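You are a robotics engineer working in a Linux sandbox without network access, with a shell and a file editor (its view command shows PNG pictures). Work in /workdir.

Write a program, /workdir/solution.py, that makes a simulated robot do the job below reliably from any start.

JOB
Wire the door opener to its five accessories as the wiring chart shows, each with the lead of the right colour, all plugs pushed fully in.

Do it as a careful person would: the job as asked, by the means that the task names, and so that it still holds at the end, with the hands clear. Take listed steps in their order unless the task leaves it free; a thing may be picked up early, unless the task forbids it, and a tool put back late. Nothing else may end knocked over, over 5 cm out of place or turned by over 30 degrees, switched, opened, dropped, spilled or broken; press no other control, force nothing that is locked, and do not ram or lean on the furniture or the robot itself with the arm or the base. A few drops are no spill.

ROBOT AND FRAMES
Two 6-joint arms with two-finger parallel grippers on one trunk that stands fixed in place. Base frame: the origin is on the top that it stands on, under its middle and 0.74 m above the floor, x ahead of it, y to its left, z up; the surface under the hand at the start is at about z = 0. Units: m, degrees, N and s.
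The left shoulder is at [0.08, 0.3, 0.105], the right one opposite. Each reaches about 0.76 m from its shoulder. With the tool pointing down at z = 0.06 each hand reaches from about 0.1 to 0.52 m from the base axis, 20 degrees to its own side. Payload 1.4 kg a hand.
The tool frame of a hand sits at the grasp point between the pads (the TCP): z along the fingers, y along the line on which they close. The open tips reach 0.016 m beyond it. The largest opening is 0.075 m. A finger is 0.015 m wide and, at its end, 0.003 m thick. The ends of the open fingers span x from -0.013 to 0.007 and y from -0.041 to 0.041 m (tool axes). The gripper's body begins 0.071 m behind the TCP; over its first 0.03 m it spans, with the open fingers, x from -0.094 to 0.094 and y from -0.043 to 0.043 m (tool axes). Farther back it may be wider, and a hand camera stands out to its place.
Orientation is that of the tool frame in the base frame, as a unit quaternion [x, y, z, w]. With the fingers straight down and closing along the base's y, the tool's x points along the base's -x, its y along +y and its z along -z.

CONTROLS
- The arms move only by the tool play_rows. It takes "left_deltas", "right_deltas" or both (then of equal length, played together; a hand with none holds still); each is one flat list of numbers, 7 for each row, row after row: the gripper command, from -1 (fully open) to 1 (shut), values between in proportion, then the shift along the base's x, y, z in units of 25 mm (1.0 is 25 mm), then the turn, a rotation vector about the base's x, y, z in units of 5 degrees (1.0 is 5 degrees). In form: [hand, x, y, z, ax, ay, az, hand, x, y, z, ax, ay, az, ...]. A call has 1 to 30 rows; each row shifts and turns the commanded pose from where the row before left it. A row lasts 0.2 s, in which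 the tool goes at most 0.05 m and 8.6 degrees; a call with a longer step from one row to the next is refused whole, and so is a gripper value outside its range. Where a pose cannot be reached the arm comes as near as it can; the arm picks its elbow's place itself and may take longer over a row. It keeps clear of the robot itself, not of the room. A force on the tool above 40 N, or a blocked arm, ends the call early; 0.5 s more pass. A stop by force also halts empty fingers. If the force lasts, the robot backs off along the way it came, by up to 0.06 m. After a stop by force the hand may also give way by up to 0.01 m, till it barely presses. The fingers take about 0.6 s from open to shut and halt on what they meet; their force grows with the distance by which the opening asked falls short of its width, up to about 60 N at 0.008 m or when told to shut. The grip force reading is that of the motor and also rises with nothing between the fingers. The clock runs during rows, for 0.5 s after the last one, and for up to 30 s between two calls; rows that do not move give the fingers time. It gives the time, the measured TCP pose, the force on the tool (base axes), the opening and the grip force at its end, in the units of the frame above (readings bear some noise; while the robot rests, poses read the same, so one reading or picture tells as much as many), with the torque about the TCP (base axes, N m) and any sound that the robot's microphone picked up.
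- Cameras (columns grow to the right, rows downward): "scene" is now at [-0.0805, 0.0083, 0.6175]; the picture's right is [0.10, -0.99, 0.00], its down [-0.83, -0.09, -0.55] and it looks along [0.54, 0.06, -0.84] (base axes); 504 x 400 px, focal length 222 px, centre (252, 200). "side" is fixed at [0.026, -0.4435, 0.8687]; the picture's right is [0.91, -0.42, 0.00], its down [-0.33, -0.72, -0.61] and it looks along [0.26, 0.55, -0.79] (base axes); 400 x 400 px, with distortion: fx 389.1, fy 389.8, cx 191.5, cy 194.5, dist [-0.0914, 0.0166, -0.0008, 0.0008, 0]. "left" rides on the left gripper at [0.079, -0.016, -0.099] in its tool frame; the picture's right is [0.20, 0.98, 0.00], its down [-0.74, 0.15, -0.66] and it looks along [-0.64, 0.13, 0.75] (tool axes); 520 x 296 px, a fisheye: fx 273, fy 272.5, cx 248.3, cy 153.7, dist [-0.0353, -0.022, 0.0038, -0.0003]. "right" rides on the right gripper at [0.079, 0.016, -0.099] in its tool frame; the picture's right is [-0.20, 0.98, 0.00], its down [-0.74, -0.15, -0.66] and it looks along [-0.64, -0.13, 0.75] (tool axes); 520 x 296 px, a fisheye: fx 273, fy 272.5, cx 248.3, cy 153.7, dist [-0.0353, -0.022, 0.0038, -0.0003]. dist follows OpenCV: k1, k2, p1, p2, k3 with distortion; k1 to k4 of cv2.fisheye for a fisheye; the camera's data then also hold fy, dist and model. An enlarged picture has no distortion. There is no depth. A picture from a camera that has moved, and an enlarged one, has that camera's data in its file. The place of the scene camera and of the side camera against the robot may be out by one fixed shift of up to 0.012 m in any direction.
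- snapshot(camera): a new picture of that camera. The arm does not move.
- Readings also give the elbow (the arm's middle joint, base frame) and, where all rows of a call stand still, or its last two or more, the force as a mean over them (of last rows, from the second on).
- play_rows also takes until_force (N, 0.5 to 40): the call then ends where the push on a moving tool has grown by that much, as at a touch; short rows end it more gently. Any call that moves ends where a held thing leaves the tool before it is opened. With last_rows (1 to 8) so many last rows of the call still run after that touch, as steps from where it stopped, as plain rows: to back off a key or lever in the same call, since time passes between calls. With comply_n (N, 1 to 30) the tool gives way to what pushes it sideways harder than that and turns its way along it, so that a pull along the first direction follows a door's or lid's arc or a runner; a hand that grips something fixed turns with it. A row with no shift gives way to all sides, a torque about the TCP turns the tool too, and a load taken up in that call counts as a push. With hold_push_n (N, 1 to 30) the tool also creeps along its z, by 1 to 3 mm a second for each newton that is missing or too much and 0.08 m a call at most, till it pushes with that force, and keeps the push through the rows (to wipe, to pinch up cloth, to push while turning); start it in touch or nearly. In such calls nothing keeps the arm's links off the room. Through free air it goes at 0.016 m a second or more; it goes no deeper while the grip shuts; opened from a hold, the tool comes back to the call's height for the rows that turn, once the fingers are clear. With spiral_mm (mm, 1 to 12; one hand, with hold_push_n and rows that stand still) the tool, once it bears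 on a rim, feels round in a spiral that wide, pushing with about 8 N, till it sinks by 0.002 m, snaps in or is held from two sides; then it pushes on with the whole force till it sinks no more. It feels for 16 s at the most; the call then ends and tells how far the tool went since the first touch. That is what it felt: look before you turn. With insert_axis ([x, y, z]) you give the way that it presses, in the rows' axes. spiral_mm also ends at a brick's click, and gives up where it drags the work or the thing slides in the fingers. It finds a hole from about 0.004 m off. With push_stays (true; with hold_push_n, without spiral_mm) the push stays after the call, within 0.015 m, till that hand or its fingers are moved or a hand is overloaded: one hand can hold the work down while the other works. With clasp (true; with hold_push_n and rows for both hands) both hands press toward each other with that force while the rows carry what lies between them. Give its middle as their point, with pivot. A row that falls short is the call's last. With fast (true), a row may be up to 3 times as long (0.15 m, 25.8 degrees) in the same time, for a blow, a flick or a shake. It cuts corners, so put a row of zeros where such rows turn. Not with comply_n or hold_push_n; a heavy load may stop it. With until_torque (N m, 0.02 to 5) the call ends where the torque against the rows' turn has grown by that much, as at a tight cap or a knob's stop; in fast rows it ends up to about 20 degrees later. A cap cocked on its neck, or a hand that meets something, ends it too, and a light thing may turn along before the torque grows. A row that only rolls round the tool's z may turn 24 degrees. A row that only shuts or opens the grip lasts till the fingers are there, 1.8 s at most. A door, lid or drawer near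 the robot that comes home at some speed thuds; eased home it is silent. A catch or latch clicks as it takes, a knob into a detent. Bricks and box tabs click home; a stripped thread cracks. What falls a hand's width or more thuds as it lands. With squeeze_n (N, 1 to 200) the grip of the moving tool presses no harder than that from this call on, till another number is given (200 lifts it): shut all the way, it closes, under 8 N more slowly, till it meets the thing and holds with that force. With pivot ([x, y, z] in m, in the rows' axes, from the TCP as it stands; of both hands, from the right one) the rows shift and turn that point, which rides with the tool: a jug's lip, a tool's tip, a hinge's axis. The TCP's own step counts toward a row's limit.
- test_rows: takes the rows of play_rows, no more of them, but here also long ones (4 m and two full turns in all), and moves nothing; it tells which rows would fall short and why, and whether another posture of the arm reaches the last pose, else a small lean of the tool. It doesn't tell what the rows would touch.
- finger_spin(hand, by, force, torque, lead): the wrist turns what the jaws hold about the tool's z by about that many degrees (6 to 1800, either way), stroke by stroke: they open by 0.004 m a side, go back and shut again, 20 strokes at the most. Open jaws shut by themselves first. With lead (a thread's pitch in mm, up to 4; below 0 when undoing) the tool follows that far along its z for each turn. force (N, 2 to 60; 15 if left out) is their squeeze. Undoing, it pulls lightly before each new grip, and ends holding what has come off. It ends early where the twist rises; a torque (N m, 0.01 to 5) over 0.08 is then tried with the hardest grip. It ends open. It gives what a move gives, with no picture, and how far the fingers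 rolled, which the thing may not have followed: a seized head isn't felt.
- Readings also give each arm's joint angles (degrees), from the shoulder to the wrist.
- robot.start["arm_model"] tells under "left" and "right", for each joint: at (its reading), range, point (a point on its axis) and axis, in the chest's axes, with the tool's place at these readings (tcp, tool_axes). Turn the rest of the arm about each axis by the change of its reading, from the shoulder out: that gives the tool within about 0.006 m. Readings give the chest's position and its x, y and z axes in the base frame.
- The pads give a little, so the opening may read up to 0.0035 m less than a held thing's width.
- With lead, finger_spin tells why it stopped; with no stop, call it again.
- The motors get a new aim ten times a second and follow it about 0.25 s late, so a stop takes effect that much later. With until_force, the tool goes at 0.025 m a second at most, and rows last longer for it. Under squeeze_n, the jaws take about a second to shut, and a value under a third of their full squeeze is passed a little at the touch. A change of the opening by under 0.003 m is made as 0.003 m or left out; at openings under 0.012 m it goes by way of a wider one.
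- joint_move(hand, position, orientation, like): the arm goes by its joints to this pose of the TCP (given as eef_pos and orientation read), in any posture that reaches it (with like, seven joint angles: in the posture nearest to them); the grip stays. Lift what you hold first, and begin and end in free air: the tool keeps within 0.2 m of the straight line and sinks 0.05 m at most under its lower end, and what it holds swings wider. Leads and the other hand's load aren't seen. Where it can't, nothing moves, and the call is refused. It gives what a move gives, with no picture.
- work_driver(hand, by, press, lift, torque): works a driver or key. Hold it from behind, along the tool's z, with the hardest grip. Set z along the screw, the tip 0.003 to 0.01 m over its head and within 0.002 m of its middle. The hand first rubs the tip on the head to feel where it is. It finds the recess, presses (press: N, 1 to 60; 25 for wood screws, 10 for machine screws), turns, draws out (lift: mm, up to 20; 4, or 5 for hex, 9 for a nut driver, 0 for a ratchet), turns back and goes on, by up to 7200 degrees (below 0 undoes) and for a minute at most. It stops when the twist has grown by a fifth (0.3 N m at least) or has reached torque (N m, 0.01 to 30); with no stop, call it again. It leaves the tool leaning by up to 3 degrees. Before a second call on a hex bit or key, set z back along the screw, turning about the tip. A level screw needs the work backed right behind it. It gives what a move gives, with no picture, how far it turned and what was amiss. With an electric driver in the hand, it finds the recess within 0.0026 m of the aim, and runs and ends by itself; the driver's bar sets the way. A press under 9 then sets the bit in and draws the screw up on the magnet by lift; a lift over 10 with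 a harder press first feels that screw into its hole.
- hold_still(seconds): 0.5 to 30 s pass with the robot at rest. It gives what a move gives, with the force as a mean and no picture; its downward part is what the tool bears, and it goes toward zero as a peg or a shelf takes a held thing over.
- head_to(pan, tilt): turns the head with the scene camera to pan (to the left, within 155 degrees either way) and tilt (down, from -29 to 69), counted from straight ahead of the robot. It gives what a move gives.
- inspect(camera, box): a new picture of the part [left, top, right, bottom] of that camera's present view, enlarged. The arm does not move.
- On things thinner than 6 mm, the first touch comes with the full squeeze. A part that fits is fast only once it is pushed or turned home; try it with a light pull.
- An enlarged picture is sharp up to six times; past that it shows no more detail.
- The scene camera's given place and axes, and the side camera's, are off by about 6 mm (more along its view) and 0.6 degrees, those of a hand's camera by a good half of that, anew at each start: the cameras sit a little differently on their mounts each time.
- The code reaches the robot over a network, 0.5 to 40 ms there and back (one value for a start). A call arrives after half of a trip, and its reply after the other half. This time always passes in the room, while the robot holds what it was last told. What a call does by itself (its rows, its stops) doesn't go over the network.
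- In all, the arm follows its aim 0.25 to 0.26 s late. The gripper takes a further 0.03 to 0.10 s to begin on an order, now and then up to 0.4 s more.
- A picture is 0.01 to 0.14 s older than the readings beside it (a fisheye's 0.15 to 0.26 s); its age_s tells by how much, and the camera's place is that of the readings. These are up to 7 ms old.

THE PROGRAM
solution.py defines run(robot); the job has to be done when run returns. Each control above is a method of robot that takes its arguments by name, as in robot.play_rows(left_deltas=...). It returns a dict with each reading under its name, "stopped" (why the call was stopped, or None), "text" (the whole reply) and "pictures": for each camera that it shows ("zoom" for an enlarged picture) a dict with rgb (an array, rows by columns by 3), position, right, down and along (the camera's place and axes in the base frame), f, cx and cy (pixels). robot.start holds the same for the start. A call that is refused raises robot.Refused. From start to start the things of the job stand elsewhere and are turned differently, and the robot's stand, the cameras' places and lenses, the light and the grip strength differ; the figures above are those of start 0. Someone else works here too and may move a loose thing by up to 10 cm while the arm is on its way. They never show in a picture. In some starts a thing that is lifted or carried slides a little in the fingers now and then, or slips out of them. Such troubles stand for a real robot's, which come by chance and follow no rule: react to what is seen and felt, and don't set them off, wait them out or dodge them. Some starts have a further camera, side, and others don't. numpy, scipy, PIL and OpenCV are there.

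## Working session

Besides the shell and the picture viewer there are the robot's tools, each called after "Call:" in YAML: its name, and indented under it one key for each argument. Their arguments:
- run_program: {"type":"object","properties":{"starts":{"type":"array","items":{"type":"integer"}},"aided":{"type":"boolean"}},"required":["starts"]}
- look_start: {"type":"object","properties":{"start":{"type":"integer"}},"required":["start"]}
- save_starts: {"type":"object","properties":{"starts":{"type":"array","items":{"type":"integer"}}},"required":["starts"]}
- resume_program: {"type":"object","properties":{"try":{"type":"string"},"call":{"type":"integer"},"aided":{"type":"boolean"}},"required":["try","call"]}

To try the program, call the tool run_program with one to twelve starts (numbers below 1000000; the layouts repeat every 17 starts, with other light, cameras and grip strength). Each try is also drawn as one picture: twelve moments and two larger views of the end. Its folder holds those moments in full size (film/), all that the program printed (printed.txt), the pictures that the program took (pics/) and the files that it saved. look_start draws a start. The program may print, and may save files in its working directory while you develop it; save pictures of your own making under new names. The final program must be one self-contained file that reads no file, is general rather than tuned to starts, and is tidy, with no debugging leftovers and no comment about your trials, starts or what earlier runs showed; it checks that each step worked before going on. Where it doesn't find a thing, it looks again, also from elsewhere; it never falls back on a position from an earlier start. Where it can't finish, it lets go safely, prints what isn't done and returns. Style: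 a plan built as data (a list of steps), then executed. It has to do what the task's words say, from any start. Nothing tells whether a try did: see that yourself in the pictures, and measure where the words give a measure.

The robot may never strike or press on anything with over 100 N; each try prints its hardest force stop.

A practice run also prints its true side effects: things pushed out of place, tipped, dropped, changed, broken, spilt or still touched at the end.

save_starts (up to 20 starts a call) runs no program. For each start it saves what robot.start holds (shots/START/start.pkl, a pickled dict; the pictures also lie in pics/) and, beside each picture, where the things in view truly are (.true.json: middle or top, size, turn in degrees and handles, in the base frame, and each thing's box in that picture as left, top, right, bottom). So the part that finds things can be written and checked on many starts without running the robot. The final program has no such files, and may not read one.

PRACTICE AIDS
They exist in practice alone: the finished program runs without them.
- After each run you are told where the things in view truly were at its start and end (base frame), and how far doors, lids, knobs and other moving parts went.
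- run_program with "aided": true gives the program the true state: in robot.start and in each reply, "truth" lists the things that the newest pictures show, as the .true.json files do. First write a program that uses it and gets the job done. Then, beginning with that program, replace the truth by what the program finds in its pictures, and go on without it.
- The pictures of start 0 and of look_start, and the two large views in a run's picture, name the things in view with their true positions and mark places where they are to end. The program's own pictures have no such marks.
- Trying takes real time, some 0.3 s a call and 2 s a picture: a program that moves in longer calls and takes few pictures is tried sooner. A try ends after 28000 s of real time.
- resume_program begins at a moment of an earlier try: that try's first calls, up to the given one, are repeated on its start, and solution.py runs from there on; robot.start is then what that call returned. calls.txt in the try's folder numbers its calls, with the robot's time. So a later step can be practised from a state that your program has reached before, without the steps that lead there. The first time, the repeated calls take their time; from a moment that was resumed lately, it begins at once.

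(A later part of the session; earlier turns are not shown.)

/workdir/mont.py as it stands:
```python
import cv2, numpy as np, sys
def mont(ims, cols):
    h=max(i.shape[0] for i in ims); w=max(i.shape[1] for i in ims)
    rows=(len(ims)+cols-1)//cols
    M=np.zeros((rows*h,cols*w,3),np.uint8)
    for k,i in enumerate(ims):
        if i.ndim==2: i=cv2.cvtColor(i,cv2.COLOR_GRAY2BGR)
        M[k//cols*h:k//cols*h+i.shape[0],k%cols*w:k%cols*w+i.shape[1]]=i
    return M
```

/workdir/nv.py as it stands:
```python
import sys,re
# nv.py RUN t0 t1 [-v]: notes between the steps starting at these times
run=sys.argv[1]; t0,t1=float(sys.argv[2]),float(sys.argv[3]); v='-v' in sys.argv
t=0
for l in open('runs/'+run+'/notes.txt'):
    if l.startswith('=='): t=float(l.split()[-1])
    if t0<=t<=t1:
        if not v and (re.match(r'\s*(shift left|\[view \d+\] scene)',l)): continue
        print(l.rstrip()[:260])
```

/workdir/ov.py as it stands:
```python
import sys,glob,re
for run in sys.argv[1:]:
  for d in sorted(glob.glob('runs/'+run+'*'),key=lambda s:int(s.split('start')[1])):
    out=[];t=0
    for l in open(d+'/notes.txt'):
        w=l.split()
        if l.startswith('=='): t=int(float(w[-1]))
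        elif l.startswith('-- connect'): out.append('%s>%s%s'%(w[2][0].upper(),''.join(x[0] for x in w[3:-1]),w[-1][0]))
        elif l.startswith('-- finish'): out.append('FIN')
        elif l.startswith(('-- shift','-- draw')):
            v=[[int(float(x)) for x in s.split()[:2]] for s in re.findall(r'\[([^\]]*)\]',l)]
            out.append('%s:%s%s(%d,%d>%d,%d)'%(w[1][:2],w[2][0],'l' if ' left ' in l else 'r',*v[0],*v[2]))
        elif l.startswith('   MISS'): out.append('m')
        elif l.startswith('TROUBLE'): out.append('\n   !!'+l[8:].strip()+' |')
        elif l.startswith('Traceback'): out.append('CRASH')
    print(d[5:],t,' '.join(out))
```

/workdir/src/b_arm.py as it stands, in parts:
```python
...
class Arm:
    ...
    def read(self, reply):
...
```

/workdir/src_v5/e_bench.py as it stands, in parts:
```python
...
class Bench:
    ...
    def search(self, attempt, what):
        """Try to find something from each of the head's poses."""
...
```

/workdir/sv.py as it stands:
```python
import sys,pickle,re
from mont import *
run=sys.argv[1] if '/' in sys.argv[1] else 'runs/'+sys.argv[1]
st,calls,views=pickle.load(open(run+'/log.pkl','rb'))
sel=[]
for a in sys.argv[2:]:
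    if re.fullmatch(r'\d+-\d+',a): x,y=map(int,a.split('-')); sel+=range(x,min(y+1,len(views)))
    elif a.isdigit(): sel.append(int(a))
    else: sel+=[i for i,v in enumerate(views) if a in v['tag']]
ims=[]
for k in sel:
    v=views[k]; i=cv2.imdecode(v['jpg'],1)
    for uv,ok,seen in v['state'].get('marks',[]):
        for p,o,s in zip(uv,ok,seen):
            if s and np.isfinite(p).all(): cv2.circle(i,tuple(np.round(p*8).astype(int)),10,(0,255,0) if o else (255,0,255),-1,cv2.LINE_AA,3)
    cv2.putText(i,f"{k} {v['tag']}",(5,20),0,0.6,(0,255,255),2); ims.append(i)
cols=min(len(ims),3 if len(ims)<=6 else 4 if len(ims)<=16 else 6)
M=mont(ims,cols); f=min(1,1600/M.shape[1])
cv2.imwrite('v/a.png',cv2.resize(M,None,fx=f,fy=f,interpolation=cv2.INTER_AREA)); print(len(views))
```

```bash
cd /workdir; python3 ov.py 026; cat runs/026_start*/printed.txt | head; ls runs/026_start18
```

```text
026_start18 760 W>p1l W>BRl sh:pr(326,-61>225,-100) R>WBr 
   !!185 the red plug is not where it was seen | R>p4r m sh:rr(396,-205>362,-212) 
   !!285 something keeps the hand from the red plug | dr:rr(399,-205>363,-179) R>WBr O>BBr O>p6r P>p5r m sh:pr(251,-147>262,-187) P>Kr Y>p2l dr:yl(283,103>252,71) sh:yl(212,166>337,250) 
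   !!754 the yellow plug lies out of reach | sh:yl(212,166>300,237) Y>BSl
026_start19 968 Y>BSl Y>p2l sh:wl(334,300>237,150) sh:wl(230,298>237,237) W>p1l W>BRl W>BRl 
   !!364 something keeps the hand from the white plug | dr:wl(390,201>336,197) W>BRl sh:wl(381,201>225,175) 
   !!498 something keeps the hand from the white plug | dr:wl(383,200>330,207) W>BRl R>p4l R>WBr sh:or(322,-256>300,-287) 
   !!718 the right arm could not make its move | P>p5r P>Kr 
   !!805 something keeps the hand from the purple plug | dr:pr(370,-151>306,-151) 
   !!829 the fingers missed the cable | dr:pr(365,-169>304,-152) P>Kr O>BBr O>p6r m
026_start22 731 sh:wl(292,263>337,150) W>BRl W>p1l R>p4r R>WBr sh:pr(330,-47>212,-150) 
   !!310 the purple lead is caught | sh:pr(318,-58>287,-212) 
   !!355 the purple plug slipped out of the fingers | P>p5r dr:pr(356,-92>304,-108) P>Kr dr:yl(320,95>269,76) Y>p2l sh:yl(221,146>312,250) Y>BSl O>BBr O>p6r
026_start24 718 sh:pr(333,-27>250,0) R>WBr R>p4r 
   !!123 the red plug is not where it was seen | R>p4r O>BBr O>p6r m m sh:pr(262,-6>200,-125) P>p5r sh:pr(218,-155>212,-162) P>Kr Y>BSl Y>p2l m sh:wl(269,188>237,137) W>p1l W>BRl m m
calls.txt
film
film.png
log.pkl
notes.txt
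pics
printed.txt
solution.py
```

View /workdir/runs/026_start19/film.png

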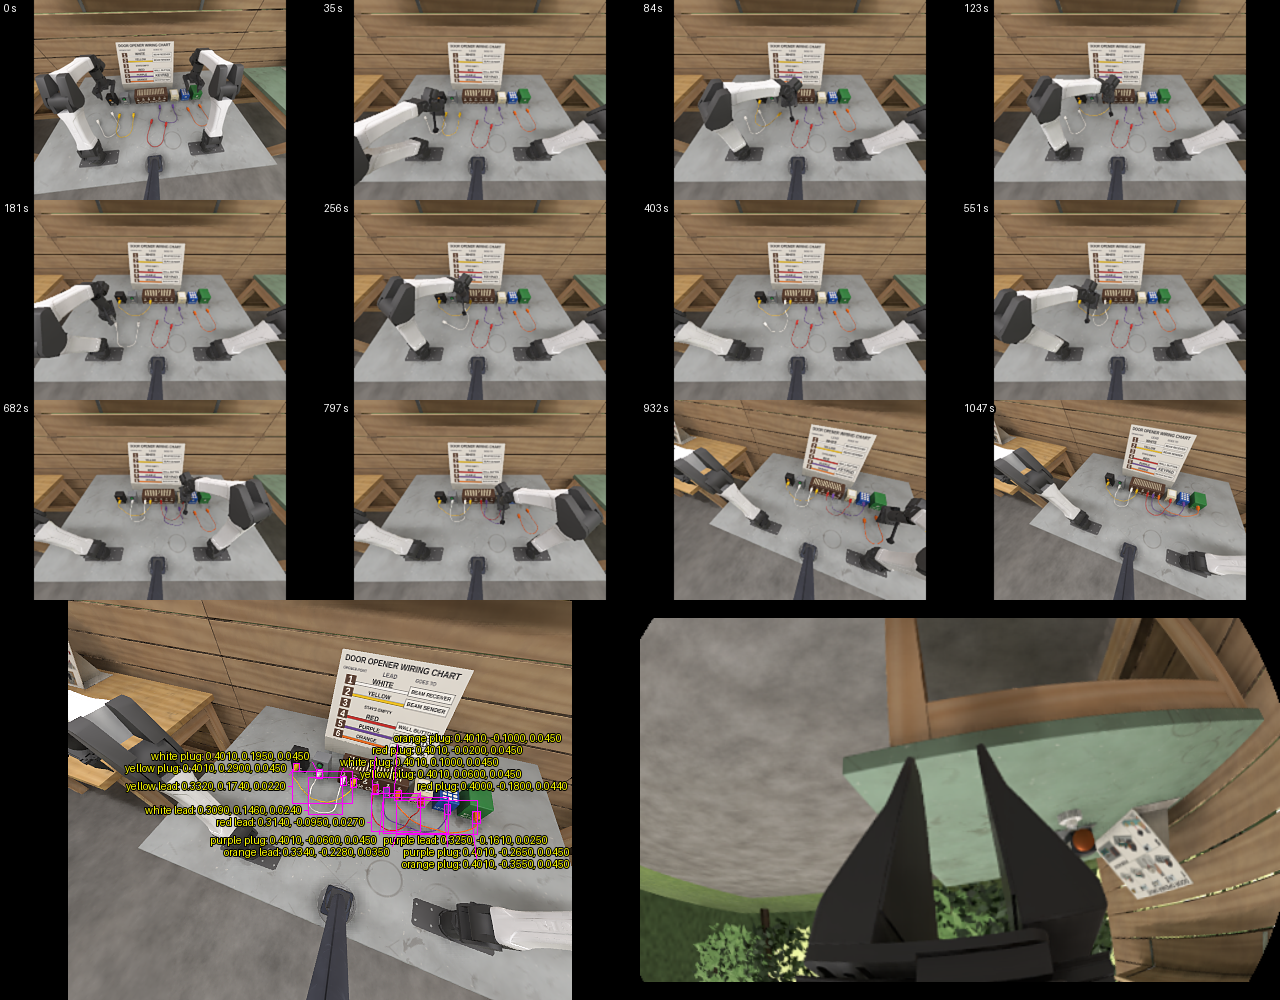

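```bash
cd /workdir && python3 nv.py 026_start19 270 345 | cut -c1-190 | grep -v "haul\|track\|error" | head -70
```

```text
(no output)
```

```bash
cd /workdir && python3 nv.py 026_start18 150 270 | cut -c1-190 | grep -v "haul\|track\|error" | head -100
```

```text
== plug in a lead's one end 171.60
-- ends port 4 0.00 False False WALL BUTTON 0.00 False False
-- connect red WALL BUTTON right
jump [-0.2  0.3 -0.3  0.3 -0.3 -0.1]
  [view 57] find red
find 0.93 [ 6.8  0.2 -4.0] [ 375.2 -202.4   12.4] [ 3.3 -2.0  8.5] 0.92
  [view 59] find red
find 0.74 [-8.1 -6.8 -0.0] [ 367.1 -209.2   12.3] [-9.8 -0.8  4.2] 0.36
TROUBLE 185 the red plug is not where it was seen
== plug in a lead's one end 191.40
scan p/y ['BEAM RECEIVER', 'port 1'] | white | yellow [286.4  88.9] 36 [343.0  16.1] 36 | red [ 377.2 -111.7] 0 [ 387.0 -211.5] 0 | purple [339.2  38.6] 0 [ 238.7 -107.1] -24 | orange [ 362.
-- ends port 4 0.00 False False WALL BUTTON 0.00 False False
-- connect red port 4 right
jump [-0.2 -0.1  0.3 -0.5 -0.2 -0.2]
  [view 66] sight port 4
sight port 4 [-5.5  3.9 -2.0] [ 0.0 -0.4  2.2] 1.00 [ -7.1   7.2 -25.2] [ -0.0 -15.9  -1.7] 0.71
  [view 67] find red
find 0.91 [ 1.7  3.2 -6.0] [360.4 -99.6  10.3] [ 4.4 -0.5  8.0] 0.92
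grip 14.40 [-7.6  0.0 18.8] [ 0.0 -0.8  0.0] err [0.2 0.7 0.5]
  [view 71] lifted red
   foreign 0.00
  [view 72] aim port 4
   held [-8.1 -0.2 18.4] [ 0.5 -0.5 -0.1] 0.70
   ring 1 [-1.9 -1.2 -1.1] 0.65 tip [-24.1   5.4  -2.6]
  [view 73] aim port 4
   held [-7.9 -0.2 18.3] [ 0.2 -0.8  0.0] 0.87
   ring 0 [ 0.4 -1.9  1.2] 0.36 tip [-13.6   0.8  -0.6]
  [view 74] aim port 4
   held [-7.9 -0.2 18.3] [ 0.4 -0.8 -0.0] 0.87
   ring 0 [ 0.1 -0.3  0.2] 0.29 tip [-8.0 -0.8 -1.4]
   touch [ 4.0 -0.7 -0.6] [ 0.2 -0.0 -0.8]
   pressed [5.8 0.8 1.1]
   tug [ 0.1  0.0 -0.1  1.5 -0.0  0.1]
   MISS 3.84
  [view 75] aim port 4
   held [-7.8 -0.3 18.2] [ 0.2 -0.9 -0.0] 0.83
   ring 0 [0.5 2.4 0.8] 0.31 tip [-12.5  -1.9  -1.4]
  [view 76] aim port 4
   held [-8.0 -0.3 18.6] [ 0.2 -0.9  0.1] 0.87
   ring 0 [-1.0 -3.1 -1.8] 0.19 tip [-1.5  5.3  3.0]
   touch [ 3.8 -0.6  0.3] [-0.5  0.2 -0.9]
   pressed [ 6.5 -0.3  1.1]
   tug [ 0.1 -0.0  0.0  0.1 -0.1 -0.0]
   push 21 [-19.4  -0.3  -1.4] 0 0
   push 25 [-24.3  -2.8  -2.5] 0 0
   SOUND ['heard: snap']
   push 25 [-32.3 -10.3  -5.6] 3.50 0
STOP right stopped in row 5 (right hand): the arm was blocked; the commanded pose is now the measured one [382.8  -8.0  63.1] [ 0.0  2.1 -1.5] False
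   push 26 [-16.8   6.5   4.3] 0 0
scan p/y ['BEAM RECEIVER', 'port 1', 'port 4'] | white | yellow [286.2  88.7] 36 [343.0  16.1] 36 | red [ 396.0 -205.8] -36 | purple [339.2  38.6] 0 [ 238.7 -107.1] -24 | orange [ 362.8 -289
== make room for a lead 264.70
== plug in a lead's other end 264.70
-- ends WALL BUTTON 0 False False
-- shift red [ 396.0 -205.8    7.5] right [30.0  0.0] [ 362.5 -212.5    7.5] 0.00 -0.01
jump [ 0.4  0.2 -0.8  1.0  0.7  1.0]
  [view 83] find red
find 0.88 [ 0.9  0.4 -9.1] [ 378.4 -196.5    7.2] [  5.2   1.1 -33.5] 0.94
  [view 85] find red
find 0.67 [-4.0 -3.7  6.2] [ 374.4 -200.1   13.4] [ 18.3  -1.0 -44.1] 0.55
  [view 87] find red
find 0.91 [ 8.5 -3.6 -3.0] [ 382.9 -203.8   10.4] [  4.1  -0.2 -33.7] 0.94
TROUBLE 285 something keeps the hand from the red plug
```

```bash
cd /workdir && python3 sv.py 026_start18 57-59 83-91; python3 nv.py 026_start18 264 270 | cut -c1-150 | grep "track\|error\|find"; grep -n "^== " runs/026_start19/notes.txt | sed -n 8,22p
```

```text
251
  [view 83] find red
find 0.88 [ 0.9  0.4 -9.1] [ 378.4 -196.5    7.2] [  5.2   1.1 -33.5] 0.94
  [view 84] track red
track [-0.6  0.6 -1.8] [  5.2   1.3 -33.5] 0.02
  [view 85] find red
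find 0.67 [-4.0 -3.7  6.2] [ 374.4 -200.1   13.4] [ 18.3  -1.0 -44.1] 0.55
   error [16.7 -0.9 -0.1]
  [view 86] track red
track [1.9 3.3 1.3] [ 18.1   1.3 -36.5] 0.36
  [view 87] find red
find 0.91 [ 8.5 -3.6 -3.0] [ 382.9 -203.8   10.4] [  4.1  -0.2 -33.7] 0.94
   error [ 9.4  1.6 -5.5]
  [view 88] track red
track [ 0.1 -0.6 -0.4] [  4.0  -0.4 -33.7] 0.94
   error [ 1.6  0.9 -2.8]
  [view 89] track red
track [ 0.1 -0.1 -0.5] [  4.0  -0.5 -33.7] 0.94
   error [ 1.9  1.2 -3.4]
  [view 90] track red
track [ 0.1 -0.2 -0.7] [  4.0  -0.5 -33.7] 0.94
   error [ 2.4  1.6 -4.2]
  [view 91] track red
track [ 0.3 -0.1 -0.5] [  4.3  -0.6 -33.8] 0.94
   error [ 2.8  1.9 -4.7]
  [view 92] track red
track [ 0.2 -0.0 -0.6] [  4.3  -0.5 -33.9] 0.94
   error [ 3.4  2.7 -5.8]
84:== plug in a lead's other end 73.90
144:== choose the next lead 134.60
146:== make room for a lead 134.60
147:== plug in a lead's one end 134.60
268:== make room for a lead 263.70
269:== plug in a lead's other end 263.70
374:== plug in a lead's other end 370.50
498:== plug in a lead's other end 504.60
568:== choose the next lead 580.80
570:== make room for a lead 580.80
571:== plug in a lead's one end 580.80
624:== make room for a lead 637.50
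625:== plug in a lead's other end 637.50
680:== choose the next lead 694.70
682:== make room for a lead 694.70
```

View /workdir/v/a.png

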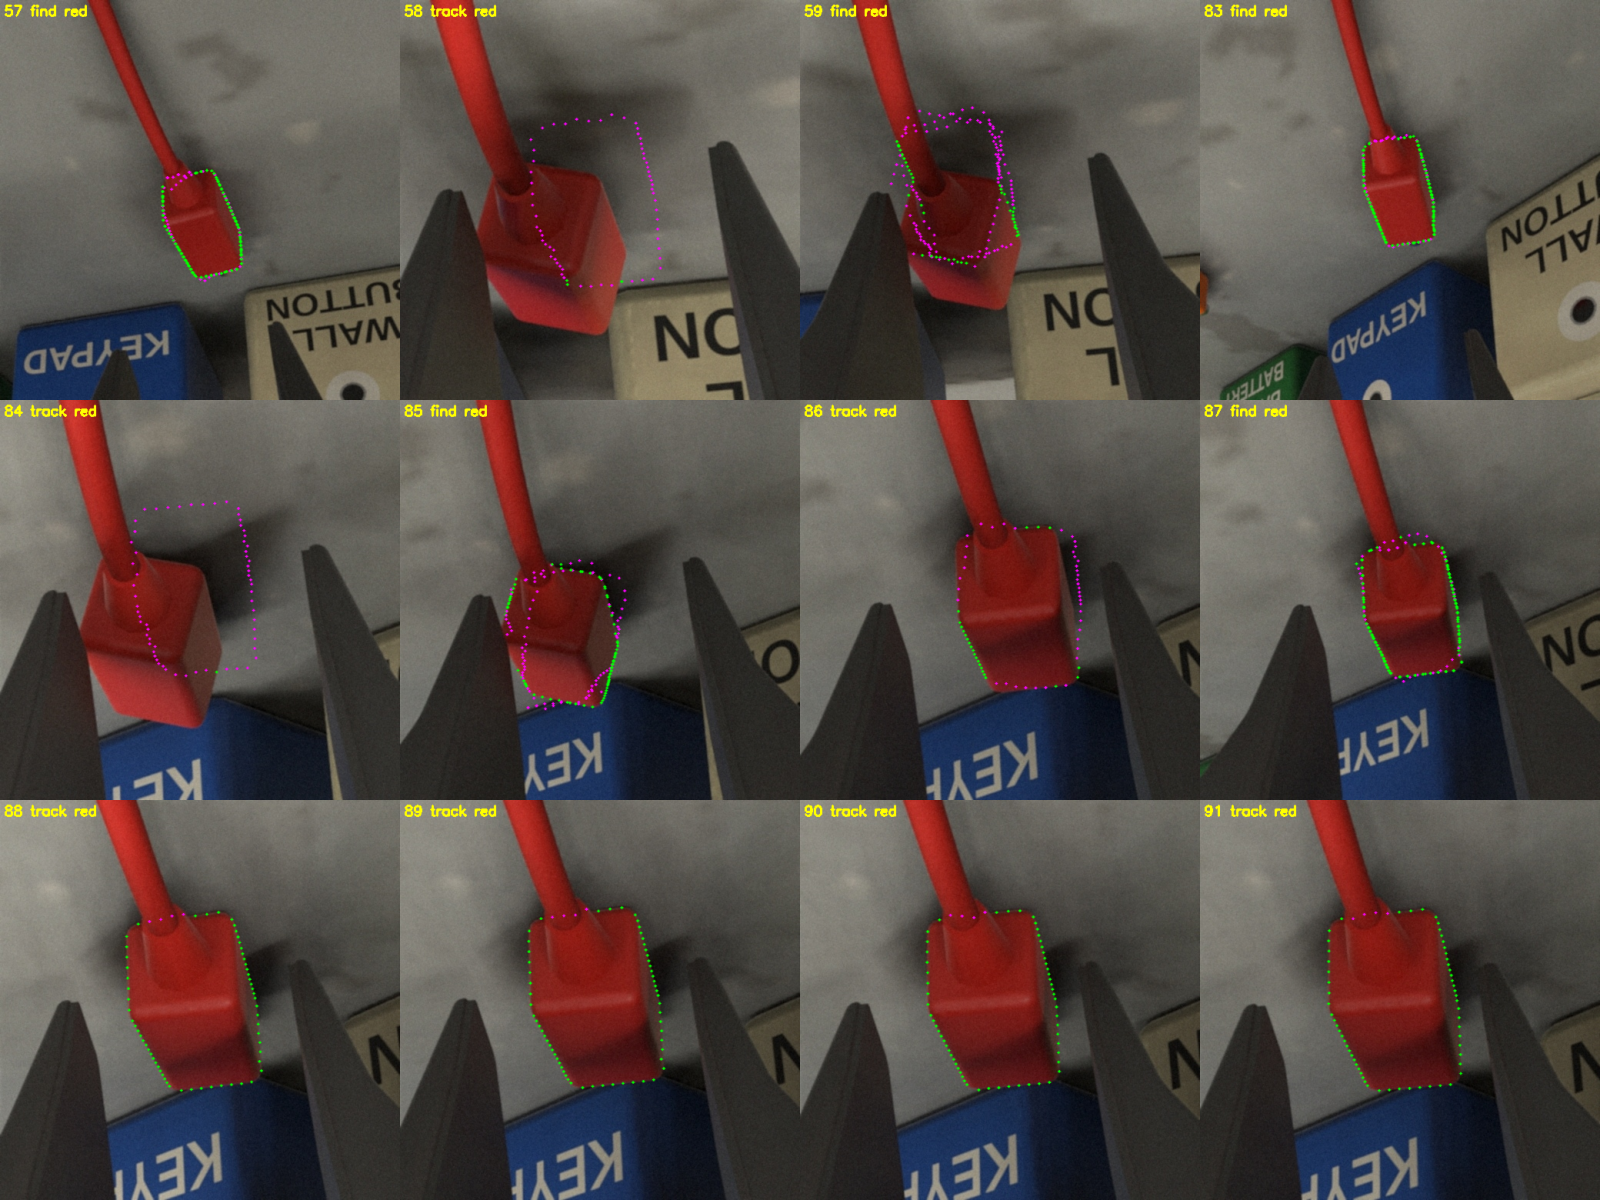

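```bash
cd /workdir && sed -n 269,373p runs/026_start19/notes.txt | cut -c1-170 | grep -v "haul\|track\|error\|shift left\|scene"
```

```text
== plug in a lead's other end 263.70
-- ends BEAM RECEIVER 0 False False
-- connect white BEAM RECEIVER left
jump [-0.1 -0.3  0.5 -1.1  0.6  0.5]
  [view 83] sight BEAM RECEIVER
sight BEAM RECEIVER [ 0.5  0.9 -1.2] [-0.0 -1.8 -2.9] 1.00
  [view 84] find white
find 0.88 [-0.7  3.3 -2.3] [251.0 227.0   7.8] [-0.4  1.3 57.6] 0.91
grip 14.00 [-6.0 -0.0 19.6] [ 0.0 -0.2  0.0] err [-0.5 -0.6 -0.7]
  [view 88] lifted white
   foreign 0.00
  [view 89] aim BEAM RECEIVER
   held [-5.9  0.1 19.5] [ 0.0 -0.0  0.1] 0.89
   ring 1 [ 6.4 -0.6  1.8] 0.79 tip [-32.2  -3.6  -7.9] 
  [view 90] aim BEAM RECEIVER
   held [-5.9  0.0 19.5] [0.0 0.1 0.2] 0.83
   ring 0 [-0.8 -0.2 -2.4] 0.03 tip [-10.9  -1.9   5.5] 
  [view 91] aim BEAM RECEIVER
   held [-6.0  0.0 19.7] [-0.0  0.1  0.2] 0.90
   ring 0 [-0.9  1.1 -2.2] 0.04 tip [-5.1 -2.3  2.4] 
   touch [-3.8 -0.1 -2.9] [-0.4  1.6 -0.6] 
STOP left stopped in row 5 (left hand): the arm was blocked; the commanded pose is now the measured one [379.6 190.9  61.5] [ 0.6 -0.2  0.8] False
   pressed [-4.5 -0.5 -3.1] 
   tug [ 0.0 -0.0  0.0  1.0 -0.0 -0.0]
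STOP left stopped in row 8 (left hand): the arm was blocked; the commanded pose is now the measured one [379.9 191.2  61.4] [ 0.6 -0.1 -0.6] False
   push 21 [-12.7  -0.1   4.6] 0 0 
   push 25 [-18.6   1.1  10.1] 0 0 
STOP left stopped in row 1 (left hand): the arm was blocked; the commanded pose is now the measured one [379.5 191.1  60.9] [0.0 0.1 1.2] False
   push 25 [0.0 0.1 1.2] 3.50 0 
STOP left stopped in row 8 (left hand): the arm was blocked; the commanded pose is now the measured one [378.9 191.3  57.1] [ 0.6 -0.5  0.0] False
   push 25 [-16.5   0.4  10.8] -3.50 0 
   push 25 [-28.6   6.2   1.1] 0 3.50 
   push 25 [-25.2   0.2   3.9] 0 -3.50 
   push 30 [-26.2   3.4   6.0] 0 0 
   push 30 [-32.1   4.3   2.2] 3.50 0 
STOP left stopped in row 5 (left hand): the arm was blocked; the commanded pose is now the measured one [378.9 190.2  39.3] [-1.0 -1.7  0.8] False
   push 30 [-13.2  -1.0   7.4] -3.50 0 
   push 30 [-30.1   6.2   2.5] 0 3.50 
   push 30 [-24.4  -0.7   4.5] 0 -3.50 
STOP left stopped in row 5 (left hand): the arm was blocked; the commanded pose is now the measured one [379.9 190.3  39.1] [0.1 0.2 0.0] False
   push 26 [-21.4   2.7  -0.8] 0 0 
   tug [-0.1 -0.0 -0.0  0.8 -0.1 -0.1]
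scan w/y r/p ['BEAM SENDER', 'port 1', 'port 2'] | white [390.3 201.2] 0 | yellow | red [247.9  20.7] -12 [218.2 -75.2] -12 | purple [364.2 -47.3] 0 [ 363.1 -147.6] 0 | o
-- ends BEAM RECEIVER 0 False False
-- connect white BEAM RECEIVER left
jump [-0.3  0.1 -0.5 -0.8  0.4 -0.4]
  [view 98] find white
find 0.91 [ 1.2  4.2 -1.2] [395.0 187.0   8.9] [ 1.4  2.9 -4.6] 0.97
  [view 103] find white
find 0.85 [2.0 0.0 2.5] [393.8 185.2  12.1] [ 1.5  2.5 -5.0] 0.95
TROUBLE 364 something keeps the hand from the white plug
```

```bash
cd /workdir && cat > e16.py <<'EOF'
import re,glob,sys,numpy as np
rows=[]
for run in sorted(sum([glob.glob('runs/'+p+'*') for p in sys.argv[1:]],[])):
    L=open(run+'/notes.txt').read().split('\n')
    for i,l in enumerate(L):
        if l.startswith('-- connect'): name=' '.join(l.split()[3:]); first=None; last=None
        v=lambda s:np.array([float(x) for x in re.search(r'\[([^\]]*)\]',s).group(1).split()])
        if l.startswith('   ring'):
            m=float(l.split(']')[1].split()[0])
            if first is None: first=v(l)
            last=m
        if l.startswith('   touch'):
            touch=v(l); pressed=None; tug=None; res='?'; back=''
            for x in L[i+1:]:
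                if x.startswith('   pressed') and pressed is None: pressed=v(x)
                elif x.startswith('   tug') and tug is None: tug=v(x)[3]
                elif x.startswith('   will not'): back='stay'
                elif x.startswith('   MISS'): res='miss'; break
                elif 'snap' in x and 'SOUND' in x: res='snap'; break
                elif x.startswith(('scan','TROUBLE')): res='nosnap'; break
            rows.append((run[5:],name,first,last,touch,pressed,tug,back,res))
S=[r for r in rows if r[-1]=='snap' and r[5] is not None]
P=np.array([r[5] for r in S]);T=np.array([r[4] for r in S]);Fi=np.array([r[2] for r in S])
np.set_printoptions(precision=1,suppress=True,linewidth=150)
print(len(rows),len(S)); print('pressed',np.percentile(P,[0,2,10,50,90,98,100],axis=0).T); print('touch',np.percentile(T,[0,2,10,50,90,98,100],axis=0).T);print('first',np.percentile(Fi,[0,2,10,50,90,98,100],axis=0).T)
print('corr',np.polyfit(Fi[:,0],P[:,0],1),P[:,0].std(),(P[:,0]+Fi[:,0]).std())
print('tug',np.percentile([r[6] for r in S if r[6] is not None],[0,50,90,95,100]))
for r in rows:
    if r[-1]!='snap' or r[7]: print(*r)
EOF
python3 e16.py 023 024 025 026
```

```text
182 151
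pressed [[-0.6  0.9  1.7  4.9  7.   8.5  9.1]
 [-2.2 -1.8 -1.   0.2  1.4  1.7  2.6]
 [-4.5 -2.6 -1.3 -0.2  0.7  1.3  2.1]]
touch [[-1.2 -0.7 -0.2  2.1  3.9  4.9  5.3]
 [-1.9 -1.6 -0.7  0.1  0.6  1.8  2.7]
 [-4.7 -2.9 -1.6 -0.5  0.5  0.8  1.2]]
first [[-4.6 -2.4 -1.   1.6  5.2  7.1  7.5]
 [-4.  -3.  -2.2 -0.2  2.5  3.7  4.4]
 [-3.3 -2.4 -1.2  0.1  1.7  3.3  4.1]]
corr [-0.5  5.6] 2.0759482132672193 1.9601675741007971
tug [0.  0.1 0.1 0.1 0.2]
023_start4 port 4 right [-1.   0.1 -0.2] 0.28 [ 3.5 -0.4  0.3] [4.2 0.  0.1] 1.7  miss
023_start4 port 4 right [-1.   0.1 -0.2] 0.26 [ 2.1 -1.  -3.1] [ 1.5 -0.6 -2.9] 1.6  miss
023_start4 port 4 right [-1.   0.1 -0.2] 0.24 [ 3.6  0.1 -2. ] [ 2.5  1.  -1.8] 1.9  miss
024_start10 WALL BUTTON right [-2.4  0.7  0.4] 0.17 [ 5.6 -0.3  0.1] [ 5.3 -0.6  0.5] 2.0  miss
024_start7 port 2 left [ 2.8  0.2 -0.4] 0.31 [ 2.9  2.4 -1. ] [5.2 1.1 0.9] 1.8  miss
024_start8 port 1 left [-0.9 -1.4 -0. ] 0.29 [ 2.8 -1.5  0.6] [ 3.4 -2.2  0.8] 1.9  miss
024_start8 port 2 right [1.  4.4 0.2] 0.36 [ 1.7 -1.2 -2.8] [ 1.3 -1.  -2.6] 2.0  miss
024_start8 port 2 right [1.  4.4 0.2] 0.06 [2.1 1.4 1.1] [1.2 2.1 1.1] 1.9  miss
024_start8 BEAM SENDER left [3.3 3.6 2.4] 0.32 [ 2.6 -1.7 -1.8] [ 1.8 -7.5 -2. ] 1.6  miss
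024_start8 BEAM SENDER left [3.3 3.6 2.4] 0.11 [ 2.5 -2.1 -1.9] [ 1.7 -7.3 -1.6] 1.5  miss
024_start9 port 1 left [-1.6 -0.1 -1.9] 0.31 [ 4.2 -0.3 -0.1] [ 4.  -1.1 -0.1] 1.6  miss
024_start9 port 2 left [ 3.6 -0.8  0.6] 0.1 [ 0.6 -0.7 -2.2] [-0.2 -1.3 -2.1] 1.9  miss
024_start9 port 2 left [ 3.6 -0.8  0.6] 0.25 [ 4.  -1.8  2.7] [ 3.7 -2.   3. ] 1.6  miss
025_start11 BEAM SENDER left [ 1.7  0.8 -1.5] 0.32 [ 2.9 -0.1 -1.1] [ 4.8 -1.3 -0.4] 0.1  nosnap
025_start11 BEAM RECEIVER left [ 7.1 -0.6 -0.3] 0.15 [-0.8  1.  -0.7] [1.2 0.9 0.1] 0.1  nosnap
025_start13 BEAM SENDER left [5.8 0.7 2.1] 0.36 [-2.1  0.  -0.5] [-1.3 -0.5 -0.7] 0.1  nosnap
025_start8 BACKUP BATTERY right [ 0.1 -1.2  0.1] 0.31 [ 1.7  0.4 -3.1] [ 1.   0.6 -4.1] 1.9  miss
026_start18 port 4 right [-1.9 -1.2 -1.1] 0.29 [ 4.  -0.7 -0.6] [5.8 0.8 1.1] 1.5  miss
026_start18 port 5 right [ 4.1 -3.3  4.1] 0.11 [ 1.5 -0.7 -1.9] [ 1.  -0.1 -1.6] 1.7  miss
026_start19 BEAM RECEIVER left [ 6.4 -0.6  1.8] 0.04 [-3.8 -0.1 -2.9] [-4.5 -0.5 -3.1] 1.0  nosnap
026_start19 BEAM RECEIVER left [ 6.7 -0.3  1. ] 0.06 [-4.7  0.  -5.5] [-5.7 -0.3 -5.8] 0.9  nosnap
026_start19 port 6 right [3.  1.7 0.1] 0.29 [ 0.1 -0.2 -3.4] [-0.2 -0.  -3.5] 1.6  miss
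026_start24 port 6 right [2.9 2.7 1.5] 0.25 [ 0.4  0.1 -3.8] [-0.8  0.9 -3.6] 2.0  miss
026_start24 port 6 right [2.9 2.7 1.5] 0.29 [2.5 0.7 0.1] [ 1.9  1.1 -0.3] 1.9  miss
026_start24 port 2 left [-0.8  2.  -2.7] 0.21 [ 5.8  0.  -0.2] [ 5.6 -0.9  0.5] 1.6  miss
026_start24 BEAM RECEIVER left [ 6.3 -1.2  1.2] 0.01 [-2.8  0.5 -4.1] [-3.9 -0.6 -3.8] 1.7  miss
026_start24 BEAM RECEIVER left [ 6.3 -1.2  1.2] 0.0 [ 3.1 -0.1  0.1] [ 3.8 -1.3  1. ] 1.8  miss
```

```bash
cd /workdir && cat >> e16.py <<'EOF'
print()
import collections
G=collections.defaultdict(list); seen=set()
for r in rows:
    k=(r[0],r[1],tuple(r[2]))
    if k in seen or r[5] is None: continue
    seen.add(k)
    G[r[1]].append((r[2][0],r[5][0]+(2.5 if (r[6] or 0)>0.5 else 0),r[4][2],r[3]))
al=[]
for k,v in sorted(G.items()):
    v=np.array(v);al+=list(v);print('%-22s'%k,len(v),'first',v[:,0].mean().round(1),v[:,0].std().round(1),'pressed',v[:,1].mean().round(1),v[:,1].std().round(1),'sum',(v[:,0]+v[:,1]).mean().round(1),(v[:,0]+v[:,1]).std().round(1),'touch z',v[:,2].mean().round(1))
al=np.array(al);c=np.polyfit(al[:,0],al[:,1],1);print(c,(al[:,1]-np.polyval(c,al[:,0])).std(),al[:,1].std(), np.polyfit(al[:,0],al[:,2],1))
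EOF
python3 e16.py 023 024 025 026 | sed -n '/^$/,$p'; sed -n '/^def fit_ring/,/^def find_fi/p' src/c_vision.py;  sed -n '/^def robust_step/,/^def fit_plug/p' src/c_vision.py
```

```text
BACKUP BATTERY right   16 first 0.4 0.9 pressed 5.3 1.2 sum 5.6 0.9 touch z -1.1
BEAM RECEIVER left     18 first 2.9 2.3 pressed 2.4 2.7 sum 5.3 1.7 touch z -0.9
BEAM SENDER left       15 first 4.6 2.4 pressed 2.5 1.9 sum 7.0 1.4 touch z -0.5
KEYPAD right           16 first 3.6 2.1 pressed 3.3 1.8 sum 6.8 1.1 touch z -0.6
WALL BUTTON right      15 first 0.8 1.9 pressed 6.0 1.3 sum 6.8 1.0 touch z -0.9
port 1 left            16 first 0.3 1.8 pressed 5.2 1.7 sum 5.5 1.5 touch z -0.5
port 2 left            14 first 3.1 2.1 pressed 5.4 2.1 sum 8.5 1.9 touch z -0.5
port 2 right           2 first 2.0 1.0 pressed 4.4 0.6 sum 6.4 1.6 touch z -1.8
port 4 left            1 first 0.1 0.0 pressed 6.0 0.0 sum 6.1 0.0 touch z -0.5
port 4 right           13 first -0.8 1.8 pressed 5.7 1.9 sum 4.9 1.5 touch z -0.5
port 5 left            1 first 4.8 0.0 pressed 4.5 0.0 sum 9.3 0.0 touch z 0.0
port 5 right           14 first 3.2 1.3 pressed 3.7 2.3 sum 6.8 1.6 touch z -0.4
port 6 right           16 first 2.5 1.8 pressed 4.4 2.5 sum 6.8 2.0 touch z -0.5
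[-0.7  5.8] 1.6124579071506444 2.3504071928432433 [ 0.  -0.7]
def fit_ring(view, centre, axes, spread, reach, hidden=None):
    """Refine a socket on its ring's rim. spread: prior shift across and along the line of sight, and tilt.

    Gives the centre, the axes and the share of the rim that was matched."""
    turn = np.linspace(0, 2 * np.pi, 72, endpoint=False)
    circle = np.c_[np.zeros(72), np.cos(turn), np.sin(turn)]
    sight = unit(centre - view.position)
    prior = np.eye(5) / spread[2] ** 2
    prior[:3, :3] = (np.eye(3) - np.outer(sight, sight)) / spread[0] ** 2 + np.outer(sight, sight) / spread[1] ** 2
    scale, drift = view.pixels_per_m(centre), np.zeros(5)

    def rate(inner, outer, *_):
        return ramp(inner.min(-1) / (outer.min(-1) + 1), 1.0, 1.15)

    for width in np.geomspace(max(reach * scale, 4), 4, 5):
        normals = circle @ axes.T
        points = centre + normals * RING_RADIUS
        uv, across, offsets, strength = edge_offsets(view, points, normals, round(width), rate)
        seen = np.ones(len(uv), bool) if hidden is None else ~hidden(points)
        weight = ramp(strength, 3, 12) * seen
        motions = np.concatenate([np.broadcast_to(np.eye(3)[:, None], (3,) + points.shape),
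                                  np.cross(axes.T[1:, None], points - centre)])
        step, residual = robust_step(view, points, motions, across, offsets, weight, width, prior, drift)
        centre, axes, drift = centre + step[:3], axes @ rot([0, *step[3:]]), drift + step
    matched = (np.abs(residual) < max(1.5, 0.0003 * scale)) & (weight > 0.1)
    view.marks = getattr(view, "marks", []) + [(uv + across * offsets[:, None], matched, seen)]  #DBG
    return centre, axes, matched.mean()


def find_fingertips(view, expected, direction):
def robust_step(view, points, motions, across, offsets, weight, width, prior, drift):
    """The mix of these motions that best brings an outline onto its edges, and what is left over."""
    jacobian = ((view.project(points + motions * 1e-5) - view.project(points)) / 1e-5 * across).sum(-1).T
    residual, sigma = offsets, max(width / 5, 0.7)
    for slack in (3, 3, 1, 1, 1, 1):
        w = weight / (1 + (residual / (sigma * slack)) ** 2) ** 2 / sigma ** 2
        step = np.linalg.solve(jacobian.T @ (jacobian * w[:, None]) + prior, jacobian.T @ (offsets * w) - prior @ drift)
        residual = offsets - jacobian @ step
    return step, residual


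def fit_plug(view, centre, axes, rate, spread, reach, hidden=None):
```

```bash
cd /workdir && grep -B9 "^TROUBLE 718" runs/026_start19/notes.txt | cut -c1-250; echo; grep -B12 "^TROUBLE 3[15]" runs/026_start22/notes.txt | cut -c1-150; python3 sc.py 026_start22 5 10
```

```text
track [0.5 0.2 0.2] [-1.2  0.7 11.8] 0.92
   error [0.7 0.4 0.7]
grip 14.00 [-1.7  0.0 15.1] [ 0.0 -2.0  0.0] err [0.7 0.4 0.7]
   haul [ 320.2 -268.3   52.2] [-4.3 -0.3 -3.1] 14.00
  [view 202] lifted orange
   foreign 0.00
   haul [ 297.1 -294.1   54.9] [-3.1 -1.0 -2.5] 14.00
   haul [ 291.6 -294.2   23.3] [ 2.5 -0.9  1.3] 14.00
STOP right None [ 270.0 -294.1   41.1] [ 2.6 -1.5  3.8] True
TROUBLE 718 the right arm could not make its move

   error [ 2.3 -1.7 -2.1]
   shift left [ 0.8 -1.3 -1.9]
  [view 92] track purple
track [ 0.0 -0.0 -0.0] [ 4.6 -0.3 -3.3] 0.69
   error [ 1.0 -1.5 -1.8]
grip 14.00 [-1.3 -0.0 17.6] [ 0.0 -3.6  0.0] err [ 1.0 -1.5 -1.8]
   haul [321.6 -37.0  52.2] [-2.3 -1.0 -1.2] 14.00
  [view 93] lifted purple
   foreign 0.00
   haul [307.3 -49.4  89.7] [-0.4 -0.8  2.9] 14.00
   haul [255.9 -99.4  93.8] [-7.6 -3.4 -1.1] 14.00
   haul [ 243.7 -109.6   90.6] [-39.4 -32.7 -14.4] 14.00
TROUBLE 310 the purple lead is caught
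--
track [-1.3 -0.2  1.6] [ 4.5 -4.7  1.0] 0.06
  [view 108] find purple
find 0.75 [ 0.5 -8.0  1.0] [326.9 -67.4   8.0] [ 6.0 -0.6 -2.5] 0.68
   error [ 3.0 -5.8 -0.2]
   shift left [-0.5 -0.2 -2.1]
  [view 109] track purple
track [ 1.0 -0.4  3.2] [ 6.3 -1.2 -2.7] 0.09
  [view 110] find purple
find 0.76 [-0.4 -5.2  3.5] [326.5 -72.7  11.5] [ 4.4  3.0 -7.1] 0.82
   error [ 0.7 -4.7  2.2]
grip 15.40 [-0.9 -0.0 13.7] [0.0 0.0 0.0] err [ 0.7 -4.7  2.2]
   haul [319.4 -66.9  49.0] [-1.7  1.8  2.3] 4.80
TROUBLE 355 the purple plug slipped out of the fingers
17
```

View /workdir/v/a.png

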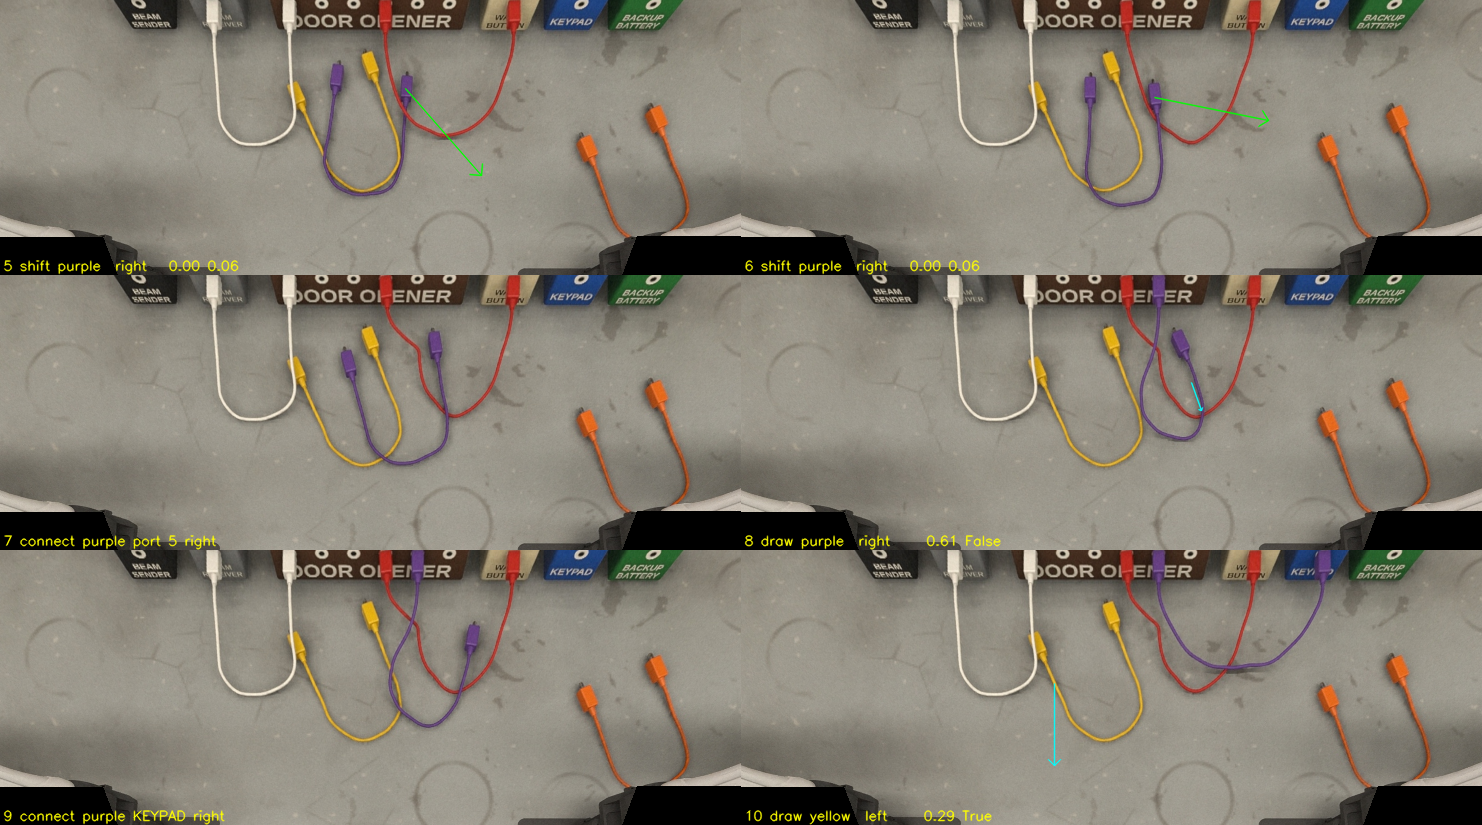

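```bash
cd /workdir && python3 sv.py 026_start22 88-93; python3 - <<'EOF'
import re,glob,numpy as np
L=[]
for f in glob.glob('/workdir/runs/02[3-6]*/notes.txt'):
    for l in open(f):
        if l.startswith('   haul'):
            v=[np.array([float(x) for x in g.split()]) for g in re.findall(r'\[([^\]]*)\]',l)]
            L.append((np.linalg.norm(v[1]),f[14:25],v[0],v[1]))
a=np.array([x[0] for x in L]);print(len(a),np.percentile(a,[50,90,97,99]))
for x in sorted(L,key=lambda x:-x[0])[:22]: print(*x)
EOF
```

```text
231
1157 [2.14242853 4.85509873 6.87991278 8.17090427]
53.18843859336351 026_start22 [ 243.7 -109.6   90.6] [-39.4 -32.7 -14.4]
14.619849520429408 023_start3/ [196.   48.8  28.8] [ -0.3   0.7 -14.6]
11.259662517144996 025_start8/ [279.4 -91.7  78. ] [1.1 6.1 9.4]
11.14181313790534 025_start13 [ 227.5 -183.4   20.4] [ 4.3  3.1 -9.8]
10.331505214633538 023_start4/ [ 276.1 -118.7   46.8] [-6.3 -1.2  8.1]
9.99749968742185 023_start3/ [300.1 207.8  13.4] [ 5.5 -4.7 -6.9]
9.634313675607618 024_start9/ [ 251.8 -218.    15.3] [6.8 6.7 1.3]
9.381897462667133 023_start6/ [ 265.1 -280.3   21.2] [ 9.3  1.2 -0.3]
9.121951545584968 023_start4/ [ 281.9 -102.3   83.2] [1.6 1.2 8.9]
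8.7840765023991 025_start11 [ 230.7 -188.    23. ] [6.4 5.8 1.6]
8.398214095865859 026_start22 [255.9 -99.4  93.8] [-7.6 -3.4 -1.1]
8.285529554590944 025_start0/ [337.8 298.2  28.1] [ 5.7  0.4 -6. ]
8.08084154033477 023_start4/ [202.1  91.6  23.3] [ 1.5 -7.9 -0.8]
8.070315978944071 023_start6/ [ 265.5 -280.1   19.8] [7.9 1.6 0.4]
8.035546029984522 025_start13 [284.4 246.4  19.4] [ 1.8 -0.7 -7.8]
7.993122043357026 023_start6/ [224.2 153.9  18.9] [ 4.4 -5.8 -3.3]
7.966806135459805 026_start22 [314.4 -46.2  25. ] [ 6.1  4.9 -1.5]
7.916438593205912 024_start10 [ 196.9 -136.9   80.8] [-0.5 -0.1 -7.9]
7.9158069708653205 026_start22 [293.2 -73.9  90.1] [-0.9  5.9  5.2]
7.676587783644501 025_start0/ [186.4 167.7  23.8] [ 3.9 -6.6 -0.4]
7.569015788066504 025_start8/ [ 195.  -184.1   20.1] [ 6.6  3.7 -0.2]
7.527283706623526 026_start22 [229.4 115.2  93.7] [-5.7  4.9 -0.4]
```

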